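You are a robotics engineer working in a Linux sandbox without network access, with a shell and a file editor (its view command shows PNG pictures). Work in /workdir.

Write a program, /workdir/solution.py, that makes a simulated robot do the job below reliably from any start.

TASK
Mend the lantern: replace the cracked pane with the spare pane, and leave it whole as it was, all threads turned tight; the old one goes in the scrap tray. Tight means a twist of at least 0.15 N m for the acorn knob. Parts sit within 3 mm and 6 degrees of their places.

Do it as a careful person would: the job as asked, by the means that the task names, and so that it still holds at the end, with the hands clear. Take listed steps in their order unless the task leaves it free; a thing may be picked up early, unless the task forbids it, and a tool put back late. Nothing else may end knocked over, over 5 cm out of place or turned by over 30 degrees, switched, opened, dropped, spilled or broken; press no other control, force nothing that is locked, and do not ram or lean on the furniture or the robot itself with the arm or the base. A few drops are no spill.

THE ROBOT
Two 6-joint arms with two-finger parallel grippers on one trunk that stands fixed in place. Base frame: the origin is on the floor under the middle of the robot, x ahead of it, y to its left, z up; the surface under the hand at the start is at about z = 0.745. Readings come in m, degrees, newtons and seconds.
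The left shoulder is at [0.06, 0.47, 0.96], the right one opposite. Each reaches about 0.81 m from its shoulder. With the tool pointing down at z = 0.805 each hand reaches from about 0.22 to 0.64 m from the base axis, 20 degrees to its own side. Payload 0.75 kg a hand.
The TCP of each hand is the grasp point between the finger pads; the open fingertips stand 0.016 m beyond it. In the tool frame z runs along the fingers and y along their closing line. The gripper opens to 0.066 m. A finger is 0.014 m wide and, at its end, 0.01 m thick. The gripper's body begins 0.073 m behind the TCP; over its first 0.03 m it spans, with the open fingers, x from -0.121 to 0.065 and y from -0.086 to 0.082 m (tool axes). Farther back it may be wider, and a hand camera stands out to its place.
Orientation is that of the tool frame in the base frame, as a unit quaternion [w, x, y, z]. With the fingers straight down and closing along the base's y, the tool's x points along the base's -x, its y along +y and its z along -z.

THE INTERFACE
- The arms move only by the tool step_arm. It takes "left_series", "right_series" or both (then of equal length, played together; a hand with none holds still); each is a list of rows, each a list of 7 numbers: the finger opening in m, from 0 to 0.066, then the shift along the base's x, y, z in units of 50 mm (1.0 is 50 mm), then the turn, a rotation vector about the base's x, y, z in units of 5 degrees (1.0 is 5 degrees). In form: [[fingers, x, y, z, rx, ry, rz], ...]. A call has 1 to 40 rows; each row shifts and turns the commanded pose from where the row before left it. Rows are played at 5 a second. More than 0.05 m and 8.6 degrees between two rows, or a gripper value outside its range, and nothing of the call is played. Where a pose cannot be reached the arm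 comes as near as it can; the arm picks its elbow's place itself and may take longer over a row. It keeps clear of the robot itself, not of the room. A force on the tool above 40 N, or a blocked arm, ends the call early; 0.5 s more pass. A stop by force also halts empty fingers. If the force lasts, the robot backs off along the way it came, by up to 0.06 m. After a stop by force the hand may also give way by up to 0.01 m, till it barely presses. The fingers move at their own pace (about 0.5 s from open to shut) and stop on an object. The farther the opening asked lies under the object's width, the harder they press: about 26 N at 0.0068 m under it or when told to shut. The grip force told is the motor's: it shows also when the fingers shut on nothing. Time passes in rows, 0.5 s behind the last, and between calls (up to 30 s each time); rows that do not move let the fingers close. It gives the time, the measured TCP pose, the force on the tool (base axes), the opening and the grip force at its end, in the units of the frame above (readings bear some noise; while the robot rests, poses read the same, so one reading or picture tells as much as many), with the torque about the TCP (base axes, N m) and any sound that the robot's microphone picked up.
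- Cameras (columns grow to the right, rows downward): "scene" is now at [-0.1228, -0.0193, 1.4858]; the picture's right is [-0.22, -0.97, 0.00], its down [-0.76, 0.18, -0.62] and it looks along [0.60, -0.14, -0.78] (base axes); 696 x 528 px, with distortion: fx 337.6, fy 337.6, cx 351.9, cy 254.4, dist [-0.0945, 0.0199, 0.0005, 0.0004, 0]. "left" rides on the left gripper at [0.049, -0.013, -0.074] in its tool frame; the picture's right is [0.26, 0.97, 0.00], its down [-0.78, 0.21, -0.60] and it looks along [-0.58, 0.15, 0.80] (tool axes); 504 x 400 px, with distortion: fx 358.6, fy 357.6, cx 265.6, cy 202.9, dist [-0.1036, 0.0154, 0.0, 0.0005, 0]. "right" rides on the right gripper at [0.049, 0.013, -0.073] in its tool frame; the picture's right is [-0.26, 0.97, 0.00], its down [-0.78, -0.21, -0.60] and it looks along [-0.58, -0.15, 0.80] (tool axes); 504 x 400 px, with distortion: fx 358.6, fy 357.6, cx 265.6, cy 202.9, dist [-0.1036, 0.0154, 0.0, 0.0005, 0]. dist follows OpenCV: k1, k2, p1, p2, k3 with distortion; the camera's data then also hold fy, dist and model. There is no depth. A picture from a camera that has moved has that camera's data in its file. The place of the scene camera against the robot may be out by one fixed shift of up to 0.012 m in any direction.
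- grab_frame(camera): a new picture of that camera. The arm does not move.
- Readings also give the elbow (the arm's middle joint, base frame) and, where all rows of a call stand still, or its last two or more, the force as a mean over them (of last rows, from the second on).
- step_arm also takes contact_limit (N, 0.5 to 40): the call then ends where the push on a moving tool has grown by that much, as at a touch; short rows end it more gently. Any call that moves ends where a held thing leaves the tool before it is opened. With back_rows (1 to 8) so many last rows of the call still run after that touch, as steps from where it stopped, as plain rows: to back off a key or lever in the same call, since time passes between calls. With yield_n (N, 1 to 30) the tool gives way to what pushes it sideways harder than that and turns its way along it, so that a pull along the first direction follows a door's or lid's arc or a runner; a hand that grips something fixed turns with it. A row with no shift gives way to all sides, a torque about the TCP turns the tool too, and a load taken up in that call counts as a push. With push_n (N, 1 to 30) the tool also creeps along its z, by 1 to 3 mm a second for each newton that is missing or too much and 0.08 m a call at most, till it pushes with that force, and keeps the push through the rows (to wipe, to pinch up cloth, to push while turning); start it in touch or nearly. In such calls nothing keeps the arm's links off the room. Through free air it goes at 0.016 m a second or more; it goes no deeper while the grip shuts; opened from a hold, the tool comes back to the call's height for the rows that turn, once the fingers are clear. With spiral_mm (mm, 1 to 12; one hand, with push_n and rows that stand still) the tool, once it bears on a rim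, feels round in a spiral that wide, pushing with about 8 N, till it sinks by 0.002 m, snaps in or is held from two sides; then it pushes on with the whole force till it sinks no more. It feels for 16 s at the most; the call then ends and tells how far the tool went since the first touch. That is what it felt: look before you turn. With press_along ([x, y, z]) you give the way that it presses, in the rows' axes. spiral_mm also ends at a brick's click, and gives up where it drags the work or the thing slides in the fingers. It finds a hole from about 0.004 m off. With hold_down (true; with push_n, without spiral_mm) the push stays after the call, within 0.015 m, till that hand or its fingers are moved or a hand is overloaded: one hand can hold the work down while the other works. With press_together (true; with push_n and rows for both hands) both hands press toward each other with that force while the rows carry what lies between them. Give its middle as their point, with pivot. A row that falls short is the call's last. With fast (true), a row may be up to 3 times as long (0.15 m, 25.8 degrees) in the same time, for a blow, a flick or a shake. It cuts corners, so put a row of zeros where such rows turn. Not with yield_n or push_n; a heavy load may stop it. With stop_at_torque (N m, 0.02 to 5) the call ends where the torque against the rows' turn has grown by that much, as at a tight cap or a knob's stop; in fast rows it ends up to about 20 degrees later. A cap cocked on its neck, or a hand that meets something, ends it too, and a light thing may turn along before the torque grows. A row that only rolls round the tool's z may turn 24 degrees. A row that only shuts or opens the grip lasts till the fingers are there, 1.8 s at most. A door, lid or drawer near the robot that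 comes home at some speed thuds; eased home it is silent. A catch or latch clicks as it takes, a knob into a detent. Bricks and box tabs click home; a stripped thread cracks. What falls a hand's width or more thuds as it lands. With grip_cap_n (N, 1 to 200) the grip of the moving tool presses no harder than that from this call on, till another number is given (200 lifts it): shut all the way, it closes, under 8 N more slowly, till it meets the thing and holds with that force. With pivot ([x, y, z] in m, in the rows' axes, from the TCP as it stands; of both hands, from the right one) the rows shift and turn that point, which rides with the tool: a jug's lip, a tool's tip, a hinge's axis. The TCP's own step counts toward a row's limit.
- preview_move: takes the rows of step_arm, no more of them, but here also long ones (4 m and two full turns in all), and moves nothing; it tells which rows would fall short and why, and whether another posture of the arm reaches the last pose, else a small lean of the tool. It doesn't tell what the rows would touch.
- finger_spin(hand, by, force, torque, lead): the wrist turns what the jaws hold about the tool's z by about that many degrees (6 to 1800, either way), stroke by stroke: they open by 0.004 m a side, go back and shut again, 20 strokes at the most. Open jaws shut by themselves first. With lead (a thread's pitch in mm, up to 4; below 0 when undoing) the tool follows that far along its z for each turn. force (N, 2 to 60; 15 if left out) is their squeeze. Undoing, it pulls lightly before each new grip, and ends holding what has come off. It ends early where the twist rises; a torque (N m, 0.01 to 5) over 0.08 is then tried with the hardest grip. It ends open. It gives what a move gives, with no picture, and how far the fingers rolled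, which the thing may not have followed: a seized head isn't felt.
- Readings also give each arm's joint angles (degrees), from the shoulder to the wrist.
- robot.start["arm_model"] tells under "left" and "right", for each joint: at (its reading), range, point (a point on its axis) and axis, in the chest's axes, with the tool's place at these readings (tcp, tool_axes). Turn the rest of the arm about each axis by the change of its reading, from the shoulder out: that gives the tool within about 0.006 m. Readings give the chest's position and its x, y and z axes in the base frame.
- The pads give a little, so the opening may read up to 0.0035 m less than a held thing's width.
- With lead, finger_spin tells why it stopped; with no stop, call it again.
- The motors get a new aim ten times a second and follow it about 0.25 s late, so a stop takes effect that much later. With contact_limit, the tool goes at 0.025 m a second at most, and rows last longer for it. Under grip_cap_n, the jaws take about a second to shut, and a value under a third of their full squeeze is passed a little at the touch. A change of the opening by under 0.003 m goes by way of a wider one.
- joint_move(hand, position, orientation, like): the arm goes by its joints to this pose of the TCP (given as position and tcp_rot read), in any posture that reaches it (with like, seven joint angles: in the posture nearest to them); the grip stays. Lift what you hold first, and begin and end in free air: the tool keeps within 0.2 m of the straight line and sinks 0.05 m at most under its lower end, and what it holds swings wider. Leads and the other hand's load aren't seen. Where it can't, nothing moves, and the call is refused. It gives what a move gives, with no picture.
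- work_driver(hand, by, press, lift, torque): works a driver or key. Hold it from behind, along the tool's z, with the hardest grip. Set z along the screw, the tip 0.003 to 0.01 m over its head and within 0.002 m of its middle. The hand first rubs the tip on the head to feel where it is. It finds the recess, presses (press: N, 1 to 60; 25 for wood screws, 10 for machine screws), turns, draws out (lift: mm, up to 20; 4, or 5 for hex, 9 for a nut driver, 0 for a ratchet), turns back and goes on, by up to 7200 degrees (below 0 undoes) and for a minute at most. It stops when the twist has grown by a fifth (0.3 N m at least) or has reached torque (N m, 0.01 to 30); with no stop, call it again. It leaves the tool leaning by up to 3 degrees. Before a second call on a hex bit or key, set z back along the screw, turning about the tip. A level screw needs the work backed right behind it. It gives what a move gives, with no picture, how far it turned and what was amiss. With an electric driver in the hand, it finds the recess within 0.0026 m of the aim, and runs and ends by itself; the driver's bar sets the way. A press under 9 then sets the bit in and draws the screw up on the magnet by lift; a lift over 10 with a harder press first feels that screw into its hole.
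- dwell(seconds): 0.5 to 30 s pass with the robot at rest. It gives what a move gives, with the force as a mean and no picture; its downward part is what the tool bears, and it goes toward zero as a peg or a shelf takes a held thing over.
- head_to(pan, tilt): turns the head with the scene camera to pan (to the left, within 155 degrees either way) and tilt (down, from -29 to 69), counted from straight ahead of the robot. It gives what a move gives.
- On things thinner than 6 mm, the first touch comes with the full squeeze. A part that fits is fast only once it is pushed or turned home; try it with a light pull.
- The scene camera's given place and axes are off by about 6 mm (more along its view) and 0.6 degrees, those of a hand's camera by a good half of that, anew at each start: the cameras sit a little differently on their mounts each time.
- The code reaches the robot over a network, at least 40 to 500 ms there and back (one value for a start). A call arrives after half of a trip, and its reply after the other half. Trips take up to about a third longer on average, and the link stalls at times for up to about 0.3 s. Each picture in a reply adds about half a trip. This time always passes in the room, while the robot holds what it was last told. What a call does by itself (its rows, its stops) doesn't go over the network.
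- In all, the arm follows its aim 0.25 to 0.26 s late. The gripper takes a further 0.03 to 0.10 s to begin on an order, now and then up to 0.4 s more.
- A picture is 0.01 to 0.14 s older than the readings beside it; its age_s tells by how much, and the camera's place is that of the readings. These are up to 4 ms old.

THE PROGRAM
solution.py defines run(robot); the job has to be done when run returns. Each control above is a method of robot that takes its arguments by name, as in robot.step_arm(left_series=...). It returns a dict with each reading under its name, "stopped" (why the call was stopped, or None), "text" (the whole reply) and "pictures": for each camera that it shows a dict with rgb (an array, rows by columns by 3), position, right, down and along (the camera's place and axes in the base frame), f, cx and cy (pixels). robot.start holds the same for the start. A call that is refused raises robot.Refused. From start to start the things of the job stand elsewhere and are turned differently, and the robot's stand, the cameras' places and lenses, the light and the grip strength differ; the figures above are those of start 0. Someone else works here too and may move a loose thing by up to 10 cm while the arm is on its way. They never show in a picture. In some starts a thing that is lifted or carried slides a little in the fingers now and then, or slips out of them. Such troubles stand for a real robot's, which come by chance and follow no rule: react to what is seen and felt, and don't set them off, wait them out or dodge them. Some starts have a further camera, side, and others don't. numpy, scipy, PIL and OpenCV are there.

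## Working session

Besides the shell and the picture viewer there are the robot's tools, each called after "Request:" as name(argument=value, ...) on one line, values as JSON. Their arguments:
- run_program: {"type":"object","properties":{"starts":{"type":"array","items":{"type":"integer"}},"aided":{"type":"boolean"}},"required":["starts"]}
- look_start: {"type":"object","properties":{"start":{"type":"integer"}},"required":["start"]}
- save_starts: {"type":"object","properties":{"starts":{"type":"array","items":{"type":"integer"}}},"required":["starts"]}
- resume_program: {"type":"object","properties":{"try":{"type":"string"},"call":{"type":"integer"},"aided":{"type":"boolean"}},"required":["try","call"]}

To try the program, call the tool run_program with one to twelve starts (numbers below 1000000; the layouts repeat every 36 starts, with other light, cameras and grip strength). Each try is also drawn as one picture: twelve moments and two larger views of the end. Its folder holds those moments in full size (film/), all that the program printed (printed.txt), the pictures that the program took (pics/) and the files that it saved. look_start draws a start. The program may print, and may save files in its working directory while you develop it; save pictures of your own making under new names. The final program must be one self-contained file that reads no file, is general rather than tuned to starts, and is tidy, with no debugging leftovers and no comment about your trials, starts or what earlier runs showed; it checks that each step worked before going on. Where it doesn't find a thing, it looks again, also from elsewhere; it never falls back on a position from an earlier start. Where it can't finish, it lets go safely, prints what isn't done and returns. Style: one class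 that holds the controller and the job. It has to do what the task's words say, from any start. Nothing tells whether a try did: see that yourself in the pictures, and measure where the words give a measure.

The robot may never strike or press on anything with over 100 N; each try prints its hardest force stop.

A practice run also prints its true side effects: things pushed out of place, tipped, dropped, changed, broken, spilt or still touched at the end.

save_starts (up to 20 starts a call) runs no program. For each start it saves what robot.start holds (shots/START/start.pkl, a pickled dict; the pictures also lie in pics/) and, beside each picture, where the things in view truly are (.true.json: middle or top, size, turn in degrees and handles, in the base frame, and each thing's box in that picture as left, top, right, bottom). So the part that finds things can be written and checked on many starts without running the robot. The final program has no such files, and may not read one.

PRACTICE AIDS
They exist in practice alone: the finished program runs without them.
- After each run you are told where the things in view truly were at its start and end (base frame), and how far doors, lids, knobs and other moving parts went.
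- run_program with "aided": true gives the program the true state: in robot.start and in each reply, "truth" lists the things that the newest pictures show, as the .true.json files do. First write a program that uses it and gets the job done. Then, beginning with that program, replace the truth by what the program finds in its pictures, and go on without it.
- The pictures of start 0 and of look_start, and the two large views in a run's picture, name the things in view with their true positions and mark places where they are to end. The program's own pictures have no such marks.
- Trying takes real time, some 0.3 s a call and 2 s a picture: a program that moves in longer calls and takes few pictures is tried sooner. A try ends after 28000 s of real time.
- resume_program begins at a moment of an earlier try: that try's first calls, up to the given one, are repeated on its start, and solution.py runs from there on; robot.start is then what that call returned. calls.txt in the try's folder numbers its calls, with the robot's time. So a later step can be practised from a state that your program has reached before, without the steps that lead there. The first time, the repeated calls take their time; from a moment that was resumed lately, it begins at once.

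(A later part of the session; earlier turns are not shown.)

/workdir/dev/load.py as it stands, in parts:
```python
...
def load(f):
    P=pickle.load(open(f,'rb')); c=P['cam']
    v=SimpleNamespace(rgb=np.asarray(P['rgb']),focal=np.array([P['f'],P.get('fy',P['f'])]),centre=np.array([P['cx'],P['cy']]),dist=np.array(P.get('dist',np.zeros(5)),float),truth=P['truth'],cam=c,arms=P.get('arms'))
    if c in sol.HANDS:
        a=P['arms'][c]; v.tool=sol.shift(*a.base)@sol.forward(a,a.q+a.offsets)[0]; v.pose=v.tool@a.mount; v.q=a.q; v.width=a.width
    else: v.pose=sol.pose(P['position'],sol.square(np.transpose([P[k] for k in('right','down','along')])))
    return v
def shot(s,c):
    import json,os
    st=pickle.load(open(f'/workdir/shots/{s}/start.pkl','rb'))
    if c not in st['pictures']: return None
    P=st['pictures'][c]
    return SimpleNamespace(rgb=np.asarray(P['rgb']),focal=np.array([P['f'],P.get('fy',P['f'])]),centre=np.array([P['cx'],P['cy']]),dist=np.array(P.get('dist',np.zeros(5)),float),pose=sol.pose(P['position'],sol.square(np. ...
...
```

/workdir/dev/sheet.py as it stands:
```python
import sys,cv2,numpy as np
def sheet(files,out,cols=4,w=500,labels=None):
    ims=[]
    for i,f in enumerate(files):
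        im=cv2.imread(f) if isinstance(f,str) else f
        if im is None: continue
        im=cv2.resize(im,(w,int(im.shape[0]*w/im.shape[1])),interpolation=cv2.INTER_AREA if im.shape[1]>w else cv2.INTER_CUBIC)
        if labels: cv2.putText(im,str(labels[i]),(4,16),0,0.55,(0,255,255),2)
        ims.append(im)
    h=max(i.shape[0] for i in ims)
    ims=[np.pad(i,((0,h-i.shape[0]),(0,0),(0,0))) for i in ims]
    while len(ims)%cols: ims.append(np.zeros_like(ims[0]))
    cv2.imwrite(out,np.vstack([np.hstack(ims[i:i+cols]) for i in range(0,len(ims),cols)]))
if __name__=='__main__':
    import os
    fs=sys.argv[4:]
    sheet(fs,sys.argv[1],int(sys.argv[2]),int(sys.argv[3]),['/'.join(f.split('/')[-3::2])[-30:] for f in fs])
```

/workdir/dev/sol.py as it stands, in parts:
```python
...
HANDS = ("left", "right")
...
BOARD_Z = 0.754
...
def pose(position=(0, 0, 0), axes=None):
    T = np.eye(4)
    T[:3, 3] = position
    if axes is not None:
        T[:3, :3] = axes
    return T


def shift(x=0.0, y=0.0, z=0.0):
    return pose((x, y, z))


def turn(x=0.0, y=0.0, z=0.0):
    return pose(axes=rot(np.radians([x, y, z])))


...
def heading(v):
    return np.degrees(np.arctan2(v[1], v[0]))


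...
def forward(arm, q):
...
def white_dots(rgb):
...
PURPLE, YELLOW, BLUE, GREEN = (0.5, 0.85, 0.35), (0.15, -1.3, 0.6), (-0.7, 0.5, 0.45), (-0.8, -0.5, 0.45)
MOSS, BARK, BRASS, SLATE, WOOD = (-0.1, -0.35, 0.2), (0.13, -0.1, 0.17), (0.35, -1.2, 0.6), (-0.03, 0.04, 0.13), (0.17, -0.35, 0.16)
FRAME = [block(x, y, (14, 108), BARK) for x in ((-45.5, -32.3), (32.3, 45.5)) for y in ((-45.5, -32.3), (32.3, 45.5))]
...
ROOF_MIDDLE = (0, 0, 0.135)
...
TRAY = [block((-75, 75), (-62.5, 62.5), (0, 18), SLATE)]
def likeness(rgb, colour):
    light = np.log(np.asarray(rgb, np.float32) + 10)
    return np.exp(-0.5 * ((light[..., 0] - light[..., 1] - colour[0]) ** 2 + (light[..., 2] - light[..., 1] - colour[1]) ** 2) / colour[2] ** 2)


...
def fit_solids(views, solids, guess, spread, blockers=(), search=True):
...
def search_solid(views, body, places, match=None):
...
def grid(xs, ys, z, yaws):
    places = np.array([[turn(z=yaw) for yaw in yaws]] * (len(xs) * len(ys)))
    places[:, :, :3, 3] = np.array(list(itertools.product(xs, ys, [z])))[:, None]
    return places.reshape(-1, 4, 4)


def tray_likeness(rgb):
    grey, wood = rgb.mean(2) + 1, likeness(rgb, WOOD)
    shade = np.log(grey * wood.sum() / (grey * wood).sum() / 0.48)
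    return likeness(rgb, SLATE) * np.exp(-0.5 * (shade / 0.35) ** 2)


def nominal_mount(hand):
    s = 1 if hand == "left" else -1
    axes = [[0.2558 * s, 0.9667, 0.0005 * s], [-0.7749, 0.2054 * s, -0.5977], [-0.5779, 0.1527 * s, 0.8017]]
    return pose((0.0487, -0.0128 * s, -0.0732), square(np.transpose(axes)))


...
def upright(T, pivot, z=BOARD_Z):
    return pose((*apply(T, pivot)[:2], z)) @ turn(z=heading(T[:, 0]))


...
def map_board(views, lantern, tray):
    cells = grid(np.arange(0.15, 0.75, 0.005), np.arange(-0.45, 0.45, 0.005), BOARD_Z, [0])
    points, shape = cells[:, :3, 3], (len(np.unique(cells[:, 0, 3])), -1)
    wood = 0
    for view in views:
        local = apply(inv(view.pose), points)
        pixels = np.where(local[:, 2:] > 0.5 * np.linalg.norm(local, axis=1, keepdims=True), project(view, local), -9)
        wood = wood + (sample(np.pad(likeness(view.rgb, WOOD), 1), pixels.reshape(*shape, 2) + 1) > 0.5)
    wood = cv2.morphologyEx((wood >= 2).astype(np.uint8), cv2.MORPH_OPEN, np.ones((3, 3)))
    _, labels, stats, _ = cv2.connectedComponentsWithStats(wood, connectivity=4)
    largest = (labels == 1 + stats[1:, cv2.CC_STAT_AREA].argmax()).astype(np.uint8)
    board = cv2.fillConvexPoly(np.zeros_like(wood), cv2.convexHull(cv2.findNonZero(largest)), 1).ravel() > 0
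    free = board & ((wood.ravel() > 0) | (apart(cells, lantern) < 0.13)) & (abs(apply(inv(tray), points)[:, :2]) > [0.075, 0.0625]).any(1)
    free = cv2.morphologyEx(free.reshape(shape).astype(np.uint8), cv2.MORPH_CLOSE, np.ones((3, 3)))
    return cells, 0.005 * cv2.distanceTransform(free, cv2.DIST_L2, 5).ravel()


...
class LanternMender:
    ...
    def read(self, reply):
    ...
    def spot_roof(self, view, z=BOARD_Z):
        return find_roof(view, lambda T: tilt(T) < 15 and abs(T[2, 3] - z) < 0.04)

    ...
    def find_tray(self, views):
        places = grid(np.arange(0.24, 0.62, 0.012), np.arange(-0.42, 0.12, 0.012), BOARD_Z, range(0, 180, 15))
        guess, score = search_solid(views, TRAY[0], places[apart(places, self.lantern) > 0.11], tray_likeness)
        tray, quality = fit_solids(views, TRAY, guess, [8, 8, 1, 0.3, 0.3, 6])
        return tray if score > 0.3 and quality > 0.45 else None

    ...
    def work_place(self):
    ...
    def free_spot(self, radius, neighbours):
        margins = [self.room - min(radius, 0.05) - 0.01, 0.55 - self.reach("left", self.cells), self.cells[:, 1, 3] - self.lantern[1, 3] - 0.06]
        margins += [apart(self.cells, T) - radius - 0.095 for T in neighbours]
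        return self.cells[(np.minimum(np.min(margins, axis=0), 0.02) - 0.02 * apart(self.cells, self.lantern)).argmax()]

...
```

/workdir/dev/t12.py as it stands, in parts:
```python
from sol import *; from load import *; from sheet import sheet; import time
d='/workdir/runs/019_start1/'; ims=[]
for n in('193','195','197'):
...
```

View /workdir/dev/a.png

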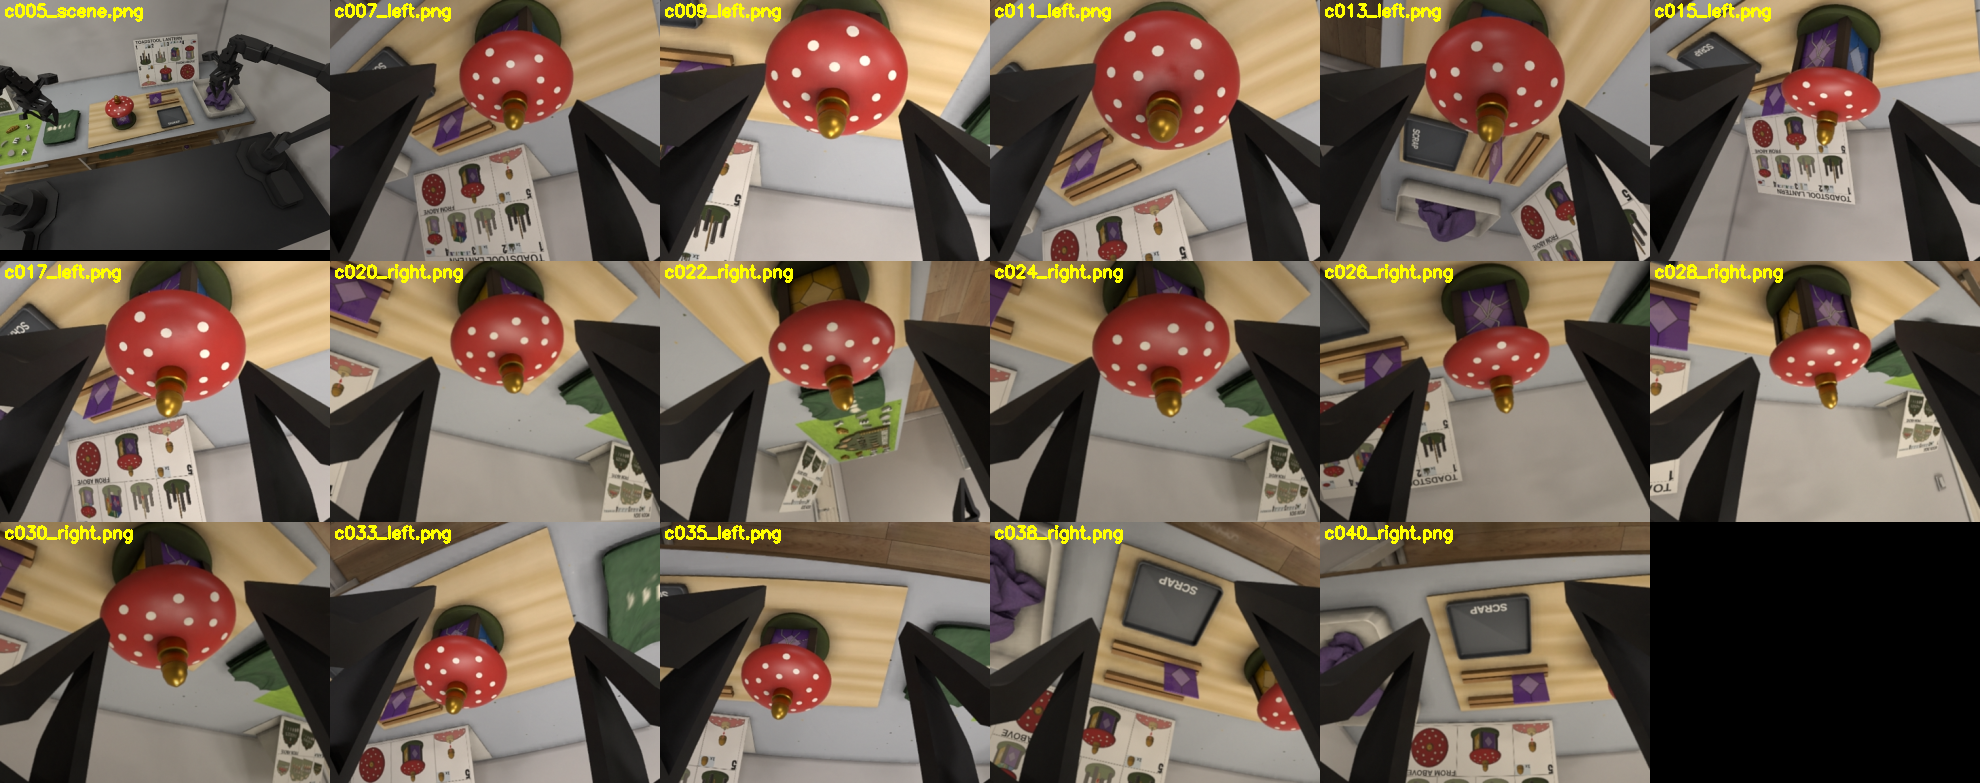

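```bash
cd /workdir/dev; cat > t13.py <<'E'
from sol import *; from load import *; from maps import truth; from sheet import sheet
def chroma(px): l=np.log(px.astype(float)+10); return np.array([np.median(l[:,0]-l[:,1]),np.median(l[:,2]-l[:,1]),np.median(px.mean(1))])
def dots(v):
    d=white_dots(v.rgb); 
    return chroma(v.rgb[d[:,1].round().astype(int),d[:,0].round().astype(int)]) if len(d)>4 else np.zeros(3)
def wood(v):
    w=likeness(v.rgb,(0.17,-0.35,0.2))>0.5; return chroma(v.rgb[w]) if w.sum()>3000 else np.zeros(3)
ims=[]
for f in('020_start0/c038_right','020_start0/c040_right','020_start0/c024_right','020_start0/c035_left','019_start1/c197_right','019_start1/c131_right'):
    v=load('/workdir/runs/'+f+'.pkl'); print(f,'wood',wood(v),'dots',dots(v),'tray',chroma(v.rgb[130:170,240:300].reshape(-1,3)))
    ims+=[(255*tray_likeness(v.rgb)).astype(np.uint8)[...,None].repeat(3,2),(255*likeness(v.rgb,WOOD)).astype(np.uint8)[...,None].repeat(3,2)]
sheet(ims,'a.png',6,300)
W=[]
for s in range(40):
    for c in HANDS:
        v=shot(s,c); w=wood(v); d=dots(v)
        if w[2] and d[2]: W.append(np.r_[w,d,w[:2]-d[:2]])
W=np.array(W); print(len(W),W.mean(0),W.std(0),W.min(0),W.max(0),sep='\n')
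E
python3 t13.py
```

```text
020_start0/c038_right wood [  0.1675  -0.3109 112.    ] dots [  0.1432  -0.138  140.    ] tray [ 0.0202 -0.0417 87.6667]
020_start0/c040_right wood [ 0.1741 -0.3309 84.6667] dots [  0.1978  -0.1287 123.3333] tray [ 0.0211 -0.044  79.    ]
020_start0/c024_right wood [  0.1567  -0.3147 122.    ] dots [  0.0701  -0.1239 177.3333] tray [ 0.8873 -0.1335 81.6667]
020_start0/c035_left wood [ 0.1725 -0.2847 94.    ] dots [  0.0585  -0.0828 207.5   ] tray [  0.15    -0.2744 156.    ]
019_start1/c197_right wood [  0.1278  -0.2647 109.3333] dots [  0.1386  -0.0772 141.6667] tray [-0.0134  0.0238 69.6667]
019_start1/c131_right wood [  0.1271  -0.2703 132.3333] dots [  0.0352  -0.0701 182.6667] tray [ 0.8722 -0.6429 71.    ]
65
[  0.144   -0.2903 137.2769   0.1127  -0.1044 170.2821   0.0313  -0.1859]
[ 0.0199  0.0249 16.1861  0.0627  0.0229 35.6171  0.06    0.0265]
[  0.1071  -0.3302 103.6667   0.0156  -0.1781 117.3333  -0.0901  -0.2042]
[  0.1942  -0.1625 180.6667   0.2348  -0.0554 238.8333   0.116    0.0156]
```

View /workdir/dev/a.png

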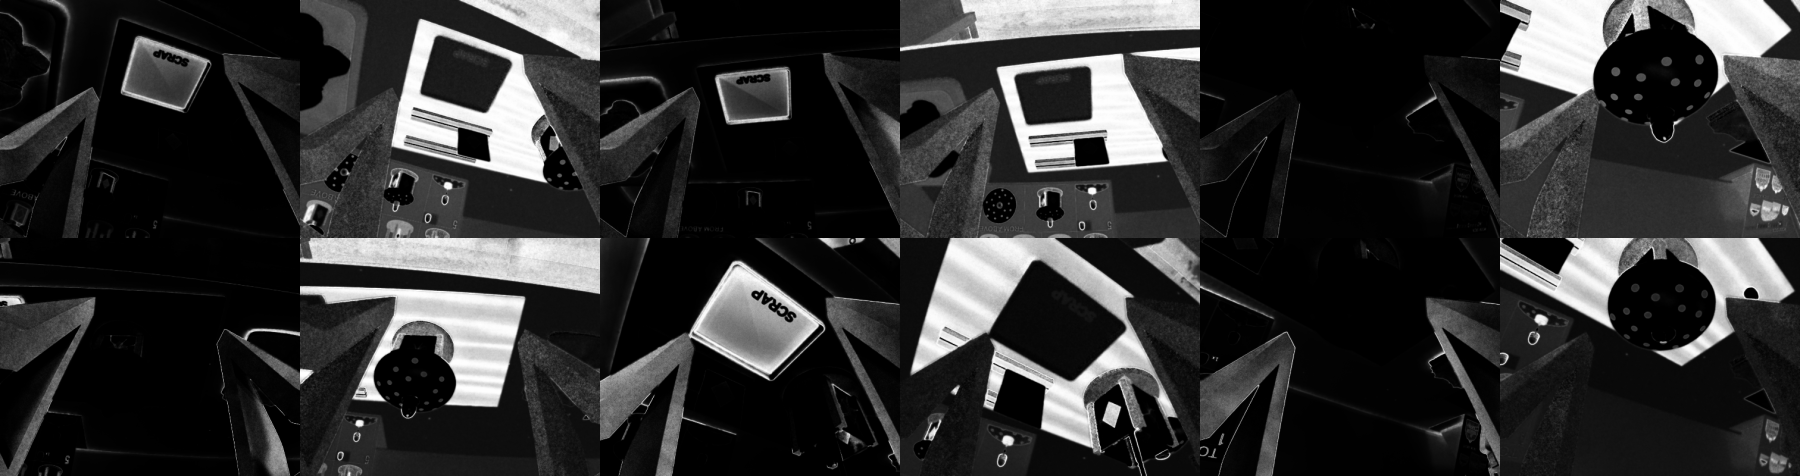

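```bash
cd /workdir/dev; python3 - <<'E'
s=open('sol.py').read()
a=s.index('def tray_likeness'); b=s.index('def nominal_mount')
s=s[:a]+'''def shade(rgb):
    grey = rgb.mean(2) + 1
    return grey / np.percentile(np.append(grey[likeness(rgb, WOOD) > 0.7], 150), 85)


def tray_likeness(rgb):
    return likeness(rgb, SLATE) * np.exp(-0.5 * (np.log(shade(rgb) / 0.46) / 0.35) ** 4)


def board_likeness(rgb):
    return likeness(rgb, WOOD) * (shade(rgb) > 0.68)


'''+s[b:]
s=s.replace("(-0.03, 0.04, 0.13), (0.17, -0.35, 0.16)","(0.0, 0.0, 0.13), (0.15, -0.3, 0.14)")
s=s.replace("np.pad(likeness(view.rgb, WOOD), 1)","np.pad(board_likeness(view.rgb), 1)")
s=s.replace("tray, quality = fit_solids(views, TRAY, guess, [8, 8, 1, 0.3, 0.3, 6])","tray, quality = max((fit_solids(views, TRAY, guess @ turn(z=yaw), [8, 8, 1, 0.3, 0.3, 6]) for yaw in (0, 90)), key=lambda fit: fit[1])")
open('sol.py','w').write(s)
E
cat > t14.py <<'E'
from sol import *; from load import *; from sheet import sheet; import glob
d='/workdir/runs/020_start0/'
V=[load(f) for f in sorted(glob.glob(d+'c*t.pkl'))]
A=V[-1].arms
for v in V: a=A[v.cam]; v.pose=shift(*a.base)@forward(a,v.q+a.offsets)[0]@a.mount
j=LanternMender.__new__(LanternMender); j.arms=A; j.lantern=upright(V[3].pose@j.spot_roof(V[3]),ROOF_MIDDLE); print(j.lantern[:3,3])
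places = grid(np.arange(0.24, 0.62, 0.012), np.arange(-0.42, 0.12, 0.012), BOARD_Z, range(0, 180, 15))
print(search_solid(V[-2:],TRAY[0],places,tray_likeness)); T=j.find_tray(V[-2:]); print(T)
j.cells,j.room=map_board(V,j.lantern,T); W=j.work_place(); print(W[:3,3],heading(W[:,0])); j.lantern=W
R=j.free_spot(0.075,[W]); K=j.free_spot(0.03,[W,R]); print(R[:3,3],K[:3,3])
im=(np.clip(j.room.reshape(-1,180)/0.1,0,1)*200+55*(j.room.reshape(-1,180)>0)).astype(np.uint8)[::-1,::-1]; im=cv2.resize(im,None,fx=4,fy=4,interpolation=0)[...,None].repeat(3,2)
for P,r in((W,.07),(R,.075),(K,.013)): cv2.circle(im,(int((0.45-P[1,3])*800),int((0.75-P[0,3])*800)),int(r*800),(0,0,255),2)
cv2.imwrite('a.png',im)
E
python3 t14.py
```

```text
[0.4791 0.1036 0.754 ]
(array([[ 0.   , -1.   ,  0.   ,  0.432],
       [ 1.   ,  0.   ,  0.   , -0.168],
       [ 0.   ,  0.   ,  1.   ,  0.754],
       [ 0.   ,  0.   ,  0.   ,  1.   ]]), np.float32(0.830565))
[[-0.0462 -0.9989  0.0128  0.4339]
 [ 0.9989 -0.0462 -0.0036 -0.1671]
 [ 0.0041  0.0126  0.9999  0.7503]
 [ 0.      0.      0.      1.    ]]
[0.435 0.06  0.754] -122.27400313203437
[0.52  0.23  0.754] [0.39  0.19  0.754]
```

View /workdir/dev/a.png

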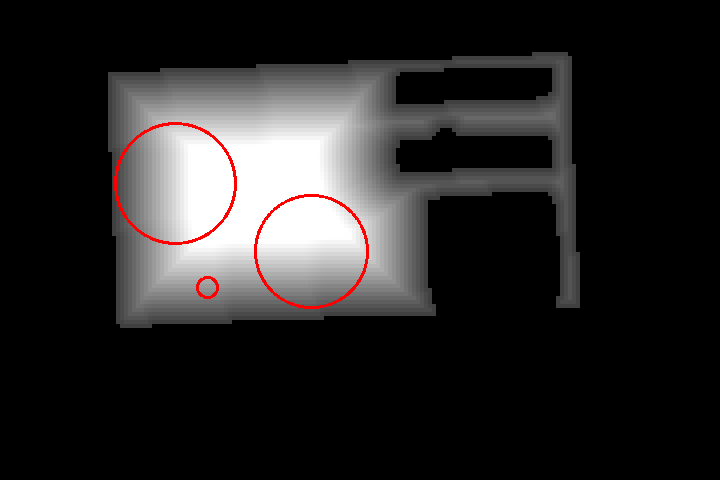

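Request:
run_program(starts=[0], aided=true)

```text
start 0: the program ran to its end; ended at 404 s after 235 calls; force stops 0; side effects: pane cracked is still touched; picture: runs/021_start0/film.png
truly, at the start (base frame, m): lantern frame middle [0.479, 0.105, 0.838], turned -86.0 degrees; spare pane middle [0.553, -0.094, 0.8], turned -87.0 degrees; toadstool roof middle [0.479, 0.105, 0.887], turned -86.0 degrees; acorn knob middle [0.479, 0.105, 0.928], turned -86.0 degrees; cracked pane middle [0.44, 0.102, 0.814], turned -86.0 degrees; scrap tray top [0.434, -0.165, 0.758], turned -87.0 degrees; scrap tray middle [0.434, -0.165, 0.763], turned -87.0 degrees; lantern project board middle [0.511, 0.019, 0.756], turned -87.0 degrees
truly, at the end (base frame, m): lantern frame middle [0.42, 0.053, 0.838], turned -129.0 degrees; spare pane middle [0.553, -0.095, 0.8], turned -87.0 degrees; yellow pane middle [0.396, 0.023, 0.814], turned -39.0 degrees; green pane middle [0.451, 0.028, 0.814], turned 51.0 degrees; blue pane middle [0.445, 0.083, 0.814], turned 140.0 degrees; candle sleeve middle [0.421, 0.053, 0.798], turned -129.0 degrees; toadstool roof middle [0.509, 0.235, 0.779], turned -129.0 degrees; acorn knob middle [0.39, 0.193, 0.77], turned 76.0 degrees; cracked pane middle [0.392, 0.078, 0.926], turned -129.0 degrees; scrap tray top [0.434, -0.165, 0.758], turned -87.0 degrees; lantern project board middle [0.51, 0.019, 0.756], turned -87.0 degrees; scrap tray middle [0.434, -0.165, 0.763], turned -87.0 degrees; folded green t-shirt middle [0.507, 0.455, 0.776], turned -89.0 degrees; folded green t-shirt middle [0.517, 0.459, 0.755], turned -91.0 degrees; sign letter a middle [0.387, 0.647, 0.751], turned -70.0 degrees
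```

```bash
cd /workdir; dev/tr "" 330 | grep -v grip_cap
```

```text
#1 1.0 L joint_movehand=left p=293.7 196.9 1149.0 F=-4 6 -5 Tz=0.01 w=66.0 gf=0 
#2 1.9 R joint_movehand=right p=330.3 -120.6 1023.7 F=-5 -6 -4 Tz=-0.03 w=65.7 gf=0 
  > calibrate = [0.6 0.7 0.7 1.1 0.6 0.7 1.1 1.  0.7 0.6 0.7 0.6]
  > search_solid = ([432.0 -168.0 754.0 y90.0 t0.0] 0.8299)
  > fit_solids = ([433.9 -167.5 750.4 y92.6 t0.5] 0.824)
  > fit_solids = ([417.8 -156.7 753.7 y-177.4 t0.1] 0.4158)
  > find_tray = [433.9 -167.5 750.4 y92.6 t0.5]
   TRUE lantern frame [479, 105, 838] y-86.0 t0 | spare pane [553, -94, 800] y-87.0 t2 | toadstool roof [479, 105, 887] y-86.0 t0 | acorn knob [479, 105, 928] y-86.0 t0 | cracked pane [440, 102, 814] y-86.0 t0 | scrap tray [434, -165, 763] y-87.0 t0 | laundry tray [527, -480, 772] y-90.0 t0
  L [478.9 103.8 754.0 y-86.0 t0.0]
STATE survey 41
  > work_place = [430.0 55.0 754.0 y-122.2 t0.0]
  > see_roof = [479.0 103.7 754.0 y-86.0 t0.1]
  > see_roof = None
  > see_roof = [427.5 58.6 753.6 y-127.8 t0.0]
   TRUE lantern frame [428, 60, 838] y-128.0 t0 | spare pane [553, -94, 800] y-87.0 t2 | toadstool roof [428, 60, 887] y-128.0 t0 | acorn knob [428, 60, 928] y-128.0 t0 | cracked pane [397, 84, 814] y-128.0 t0 | scrap tray [434, -165, 763] y-87.0 t0 | laundry tray [527, -480, 772] y-90.0 t0
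  L [427.4 58.7 754.0 y-127.8 t0.0]
STATE carried 61
  > calibrate = [0.5 0.7 0.7 1.2 0.7 0.7 1.1 0.9 0.8 0.6 1.  0.6 0.8 0.7 0.4 0.8 0.9 0.6]
   TRUE lantern frame [428, 60, 838] y-128.0 t0 | spare pane [553, -94, 800] y-87.0 t2 | yellow pane [404, 29, 814] y-38.0 t0 | toadstool roof [428, 60, 887] y-128.0 t0 | acorn knob [428, 60, 928] y-128.0 t0 | cracked pane [397, 84, 814] y-128.0 t0 | scrap tray [434, -165, 763] y-87.0 t0 | laundry tray [527, -480, 772] y-90.0 t0
  L [427.6 59.1 754.0 y-127.8 t0.0]
STATE studied 75
  > see_roof = [428.2 59.1 754.0 y-127.9 t0.1]
  > follow_lantern = -0.0001427
  > follow_lantern = -0.0001991
  > follow_lantern = -0.0001722
  > follow_lantern = -0.0002105
  > follow_lantern = -0.0002378
  > follow_lantern = -8.887e-05
  > follow_lantern = 6.589e-05
  > follow_lantern = -0.0002238
  > follow_lantern = 0.001058
  > free_spot = [515.0 230.0 754.0 y0.0 t0.0]
  > free_spot = [390.0 190.0 754.0 y0.0 t0.0]
  > search_solid = ([394.0 190.0 754.0 y-25.0 t0.0] 0.4867)
  > fit_solids = ([389.4 191.9 752.4 y-25.0 t0.5] 0.5571)
   TRUE lantern frame [421, 53, 838] y-129.0 t0 | spare pane [553, -95, 800] y-87.0 t3 | yellow pane [397, 22, 814] y-39.0 t0 | blue pane [446, 83, 814] y141.0 t0 | toadstool roof [421, 52, 887] y-130.0 t0 | acorn knob [390, 193, 770] y76.0 t0 | cracked pane [391, 77, 814] y-129.0 t0 | scrap tray [434, -165, 763] y-87.0 t0 | lau
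  L [426.6 60.7 754.0 y-127.8 t0.0]
STATE knob 174
  > see_roof = [420.7 50.7 753.8 y-130.1 t0.1]
  > see_roof = [420.6 51.0 754.0 y-130.1 t0.1]
  > see_roof = [508.8 233.6 645.6 y-129.2 t0.0]
   TRUE lantern frame [421, 53, 838] y-129.0 t0 | spare pane [553, -95, 800] y-87.0 t3 | yellow pane [397, 23, 814] y-39.0 t0 | blue pane [446, 83, 814] y141.0 t0 | toadstool roof [509, 235, 779] y-129.0 t0 | acorn knob [390, 193, 770] y76.0 t0 | cracked pane [391, 77, 814] y-129.0 t0 | scrap tray [434, -165, 763] y-87.0 t0 | la
  L [420.6 50.8 754.0 y-130.1 t0.0]
STATE roof 200
  > fit_solids = ([419.4 49.9 753.8 y-129.2 t0.4] 0.7461)
  > fit_solids = ([419.2 49.5 753.7 y-129.1 t0.6] 0.756)
   TRUE lantern frame [420, 53, 838] y-129.0 t0 | spare pane [553, -95, 800] y-87.0 t3 | green pane [451, 28, 814] y51.0 t0 | blue pane [445, 83, 814] y140.0 t0 | toadstool roof [509, 235, 779] y-129.0 t0 | acorn knob [390, 193, 770] y76.0 t0 | cracked pane [392, 78, 926] y-129.0 t1 | scrap tray [434, -165, 763] y-87.0 t0
  L [419.2 49.5 753.7 y-129.1 t0.6]
STATE pulled 235
```

```bash
cd /workdir; cat > dev/tt <<'E'
#!/usr/bin/env python3
# usage: tt run first last names... : true poses per picture call
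import sys,pickle,glob
d=glob.glob(f'/workdir/runs/{sys.argv[1]}*')[0]; a,b=int(sys.argv[2]),int(sys.argv[3]); f=open(d+'/calls.pkl','rb'); last=None
while True:
    try: n,name,k,r=pickle.load(f)
    except EOFError: break
    if a<=n<=b and r.get('truth'):
        s=' | '.join(f"{t['name'].split()[-1]} {[round(c*1e3) for c in t['centre']]} y{t.get('yaw')} t{t.get('tilt')}" for t in r['truth'] if 'centre' in t and any(x in t['name'] for x in sys.argv[4:]))
        if s!=last: print(n,name[:4],s)
        last=s
E
chmod +x dev/tt; dev/tt 021 42 61 frame knob; dev/tt 021 150 174 frame knob roof; grep -E '^#(4[2-9]|5[0-9]|15[3-9]|16[0-9]) ' runs/021_start0/trace.txt | cut -c1-110; cd runs/021_start0; ls c05*png c16*png c2[0-3]*png | tr '\n' ' '
```

```text
42 step frame [479, 105, 838] y-86.0 t0 | knob [479, 105, 928] y-86.0 t0
47 step frame [477, 107, 861] y-91.0 t0 | knob [477, 107, 951] y-91.0 t0
48 step frame [479, 106, 865] y-91.0 t0 | knob [478, 106, 955] y-91.0 t0
49 step frame [429, 57, 860] y-127.0 t0 | knob [430, 57, 950] y-127.0 t0
50 grab frame [430, 57, 861] y-127.0 t0 | knob [430, 57, 951] y-127.0 t0
51 step frame [432, 55, 839] y-128.0 t1 | knob [431, 56, 929] y-128.0 t1
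52 step frame [431, 56, 839] y-128.0 t0 | knob [430, 57, 929] y-128.0 t0
53 step frame [429, 58, 840] y-128.0 t0 | knob [429, 58, 930] y-128.0 t0
54 step frame [428, 60, 839] y-128.0 t0 | knob [428, 59, 929] y-128.0 t0
55 step frame [428, 60, 839] y-128.0 t0 | knob [428, 60, 929] y-128.0 t0
56 step frame [428, 60, 838] y-128.0 t0 | knob [428, 60, 928] y-128.0 t0
150 step frame [427, 62, 838] y-128.0 t0 | roof [427, 62, 887] y-128.0 t0 | knob [426, 63, 944] y-139.0 t0
151 step frame [427, 62, 838] y-128.0 t0 | roof [427, 62, 887] y-128.0 t0 | knob [427, 61, 954] y-139.0 t1
152 step frame [427, 62, 838] y-128.0 t0 | roof [427, 62, 887] y-128.0 t0 | knob [427, 61, 945] y-139.0 t0
153 grab frame [427, 62, 838] y-128.0 t0 | roof [427, 62, 887] y-128.0 t0 | knob [427, 61, 944] y-139.0 t0
154 step frame [427, 62, 838] y-128.0 t0 | roof [427, 62, 887] y-128.0 t0 | knob [425, 62, 974] y-139.0 t0
155 step frame [427, 62, 838] y-128.0 t0 | roof [427, 62, 887] y-128.0 t0 | knob [428, 60, 974] y61.0 t0
156 step frame [427, 62, 838] y-128.0 t0 | roof [427, 62, 887] y-128.0 t0 | knob [393, 191, 797] y74.0 t1
157 step frame [427, 62, 838] y-128.0 t0 | roof [427, 62, 889] y-129.0 t2 | knob [396, 191, 780] y74.0 t1
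158 step frame [427, 62, 838] y-128.0 t0 | roof [427, 62, 889] y-129.0 t2 | knob [397, 190, 779] y75.0 t2
159 step frame [427, 61, 838] y-128.0 t0 | roof [427, 62, 889] y-129.0 t2 | knob [396, 189, 778] y75.0 t2
160 step frame [427, 61, 838] y-128.0 t0 | roof [427, 62, 889] y-129.0 t2 | knob [396, 190, 778] y75.0 t2
161 step frame [427, 61, 838] y-128.0 t0 | roof [427, 61, 889] y-129.0 t3 | knob [394, 195, 775] y76.0 t1
162 step frame [427, 61, 838] y-128.0 t0 | roof [427, 61, 889] y-129.0 t3 | knob [393, 197, 774] y76.0 t0
163 step frame [426, 61, 838] y-128.0 t0 | roof [426, 61, 889] y-129.0 t3 | knob [393, 198, 775] y75.0 t0
164 step frame [426, 61, 838] y-128.0 t0 | roof [427, 61, 889] y-129.0 t3 | knob [392, 197, 774] y76.0 t0
165 step frame [421, 53, 838] y-129.0 t0 | roof [421, 53, 889] y-130.0 t3 | knob [392, 190, 773] y74.0 t1
166 step frame [421, 53, 838] y-129.0 t0 | roof [421, 52, 887] y-130.0 t0 | knob [392, 190, 773] y74.0 t1
167 step frame [421, 53, 838] y-129.0 t0 | roof [421, 52, 887] y-130.0 t0 | knob [392, 191, 772] y74.0 t1
168 step frame [421, 53, 838] y-129.0 t0 | roof [421, 52, 887] y-130.0 t0 | knob [391, 192, 772] y75.0 t0
169 step frame [421, 53, 838] y-129.0 t0 | roof [421, 52, 887] y-130.0 t0 | knob [390, 193, 771] y76.0 t0
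172 step frame [421, 53, 838] y-129.0 t0 | roof [421, 52, 887] y-130.0 t0 | knob [390, 193, 770] y76.0 t0
#42 80.4 L 15 p=480.8 106.6 983.5 F=-4 2 -1 Tz=0.02 w=50.0 gf=0 
#43 pic left
#44 82.6 L 4 p=479.3 104.1 932.8 F=3 -3 2 Tz=0.0 w=50.0 gf=0 
#45 83.7 L 2 p=480.6 105.1 932.5 F=-1 0 2 Tz=0.0 w=50.0 gf=0 
#46 85.4 L 2 grip_cap_n=200 p=480.4 104.9 932.3 F=-6 6 1 Tz=0.03 w=24.2 gf=26 
#47 86.7 L 3 p=479.0 106.2 955.1 F=-11 9 -10 Tz=0.01 w=23.7 gf=25 
#48 87.8 L 2 p=479.9 105.4 959.4 F=-8 8 -11 Tz=-0.01 w=23.4 gf=24 
#49 90.7 L 11 p=430.9 56.2 954.4 F=-4 6 -10 Tz=0.03 w=23.4 gf=24 
#50 pic left
#51 92.6 L 2 p=432.3 54.5 933.2 F=11 -13 -3 Tz=0.01 w=23.2 gf=24 
#52 93.7 L 2 p=431.5 55.6 933.1 F=10 -11 -6 Tz=-0.01 w=23.2 gf=24 
#53 94.8 L 2 p=430.6 57.0 934.2 F=7 -8 -8 Tz=0.0 w=23.2 gf=25 
#54 96.3 L 4 p=429.4 58.4 933.0 F=-0 -0 4 Tz=0.04 w=23.2 gf=24 
#55 97.8 L 4 p=429.4 59.1 932.5 F=-2 2 1 Tz=0.0 w=23.2 gf=25 
#56 99.3 L 4 p=429.2 59.2 932.4 F=0 -0 3 Tz=0.03 w=23.2 gf=25 
#57 100.7 L 4 p=429.2 59.2 932.4 F=2 -1 -1 Tz=0.0 w=23.2 gf=25 
#58 102.2 L 3 p=429.2 59.2 932.5 F=1 -2 -2 Tz=0.0 w=50.6 gf=0 
#59 103.7 L 4 p=429.1 59.4 985.2 F=-8 9 -4 Tz=-0.01 w=50.6 gf=0 
#153 pic left
#154 296.3 L 3 p=426.4 62.0 977.9 F=-8 10 -3 Tz=0.0 w=23.8 gf=17 
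#155 299.2 L 11 p=428.2 61.2 977.9 F=-7 8 -2 Tz=-0.02 w=23.8 gf=17 
#156 303.2 L 16 p=393.0 191.5 801.0 F=2 -0 2 Tz=0.02 w=23.8 gf=18 
#157 304.2 L 2 p=395.9 190.8 783.7 F=-2 3 12 Tz=0.09 w=23.8 gf=17 
#158 305.3 L 2 p=396.9 190.0 782.4 F=1 3 13 Tz=0.12 w=23.8 gf=18 
#159 306.4 L 2 p=395.8 188.9 782.4 F=5 2 15 Tz=0.32 w=23.8 gf=17 
#160 307.5 L 2 p=396.0 189.4 782.3 F=6 1 17 Tz=0.51 w=23.8 gf=17 
#161 308.6 L 2 p=393.7 195.3 778.9 F=5 4 16 Tz=0.7 w=23.8 gf=18 
#162 309.6 L 2 p=393.0 197.2 778.2 F=4 7 17 Tz=0.87 w=23.8 gf=18 
#163 310.7 L 2 p=393.2 197.4 778.6 F=0 12 19 Tz=0.91 w=23.8 gf=18 
#164 311.9 L 2 p=392.5 196.5 778.2 F=-2 16 20 Tz=1.13 w=23.8 gf=17 
#165 313.0 L 2 p=392.4 189.7 777.1 F=2 12 17 Tz=1.14 w=23.8 gf=17 
#166 314.5 L 4 p=392.3 190.0 776.8 F=2 -2 0 Tz=0.02 w=23.8 gf=18 
#167 315.9 L 4 p=392.0 191.1 776.3 F=1 -0 3 Tz=0.03 w=23.8 gf=17 
#168 317.4 L 4 p=391.2 191.8 775.4 F=2 -2 2 Tz=0.02 w=23.8 gf=16 
#169 318.9 L 4 p=390.4 192.7 774.2 F=0 1 2 Tz=0.0 w=23.8 gf=17 
c050_left.png c202_right.png c204_right.png c209_right.png c215_right.png c217_right.png c222_right.png c225_right.png c227_right.png c229_right.png c231_right.png c235_right.png ls: cannot access 'c16*png': No such file or directory
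```

```bash
cd /workdir/runs/021_start0; python3 ../../dev/sheet.py /workdir/dev/a.png 4 500 c050_left.png c204_right.png c209_right.png c215_right.png c217_right.png c227_right.png c231_right.png c235_right.png;  grep -E '^#(20[3-9]|2[1-3][0-9]) .*p=' trace.txt | cut -c1-110; cd ../..; dev/tt 021 203 235 frame cracked
```

```text
#203 373.3 R 6 p=296.8 -67.6 996.2 F=5 7 1 Tz=-0.02 w=65.7 gf=0 
#205 377.6 R 13 p=388.0 81.7 892.8 F=2 1 3 Tz=-0.05 w=15.6 gf=0 
#206 378.7 R 2 p=386.9 81.6 885.4 F=0 2 3 Tz=0.0 w=15.6 gf=0 
#207 379.7 R 2 p=386.4 78.0 882.3 F=-5 -7 -0 Tz=0.0 w=15.6 gf=0 
#208 380.8 R 2 p=387.9 79.0 883.1 F=-3 -6 0 Tz=-0.03 w=15.6 gf=0 
#210 382.2 R 2 p=389.8 80.5 864.1 F=1 2 2 Tz=-0.04 w=15.6 gf=0 
#211 383.3 R 2 p=389.2 79.6 860.2 F=1 1 2 Tz=-0.04 w=15.6 gf=0 
#212 384.3 R 2 p=389.1 79.5 859.7 F=0 -0 2 Tz=-0.02 w=15.6 gf=0 
#213 385.4 R 2 p=386.8 76.8 856.0 F=-5 -10 1 Tz=0.06 w=15.6 gf=0 
#214 386.5 R 2 p=388.7 79.8 859.9 F=-5 -7 0 Tz=0.01 w=15.6 gf=0 
#216 388.1 R 2 grip_cap_n=200 p=388.2 80.2 860.2 F=-4 -5 1 Tz=-0.05 w=1.9 gf=27 
#218 389.9 R 4 p=388.2 80.7 861.1 F=0 1 -1 Tz=0.02 w=1.9 gf=26 
#219 390.9 R 2 p=387.6 78.8 863.4 F=1 -0 -6 Tz=0.07 w=1.9 gf=26 
#220 392.0 R 2 p=388.0 79.3 867.1 F=0 -0 -6 Tz=0.08 w=1.9 gf=26 
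#221 393.1 R 2 p=387.4 80.0 868.4 F=-0 0 -5 Tz=0.01 w=1.9 gf=26 
#223 394.5 R 2 p=388.0 81.4 885.4 F=2 4 -4 Tz=-0.05 w=1.9 gf=26 
#224 395.6 R 2 p=387.8 80.9 888.2 F=4 10 -2 Tz=-0.01 w=1.9 gf=26 
#226 396.9 R 2 p=387.3 79.3 908.2 F=-0 2 -4 Tz=-0.01 w=1.9 gf=26 
#228 398.3 R 2 p=388.0 79.6 933.2 F=-0 1 -4 Tz=0.01 w=1.9 gf=26 
#230 399.7 R 2 p=388.7 79.0 951.9 F=0 1 -5 Tz=-0.03 w=1.9 gf=26 
#232 401.2 R 2 p=391.4 77.5 975.0 F=0 0 -4 Tz=0.0 w=1.9 gf=26 
#233 402.3 R 2 p=390.3 79.2 975.0 F=7 12 1 Tz=0.01 w=1.9 gf=26 
#234 403.4 R 2 p=388.5 79.5 972.3 F=6 11 1 Tz=-0.03 w=1.9 gf=26 
203 step frame [421, 53, 838] y-129.0 t0 | pane [391, 77, 814] y-129.0 t0
216 step frame [421, 53, 838] y-129.0 t0 | pane [391, 78, 814] y-129.0 t0
218 step frame [421, 53, 838] y-129.0 t0 | pane [391, 78, 815] y-129.0 t0
219 step frame [421, 51, 839] y-128.0 t0 | pane [390, 75, 817] y-129.0 t1
220 step frame [421, 52, 839] y-128.0 t0 | pane [390, 76, 821] y-129.0 t1
221 step frame [420, 52, 839] y-129.0 t0 | pane [390, 77, 823] y-129.0 t1
223 step frame [420, 53, 838] y-130.0 t0 | pane [391, 79, 839] y-129.0 t0
224 step frame [421, 53, 838] y-130.0 t0 | pane [391, 79, 842] y-129.0 t0
226 step frame [420, 53, 838] y-129.0 t0 | pane [390, 77, 862] y-129.0 t0
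228 step frame [420, 53, 838] y-129.0 t0 | pane [391, 77, 887] y-129.0 t1
230 step frame [420, 53, 838] y-129.0 t0 | pane [391, 77, 906] y-129.0 t1
232 step frame [420, 53, 838] y-129.0 t0 | pane [394, 75, 929] y-129.0 t1
233 step frame [420, 53, 838] y-129.0 t0 | pane [393, 78, 929] y-129.0 t1
234 step frame [420, 53, 838] y-129.0 t0 | pane [392, 78, 926] y-129.0 t1
```

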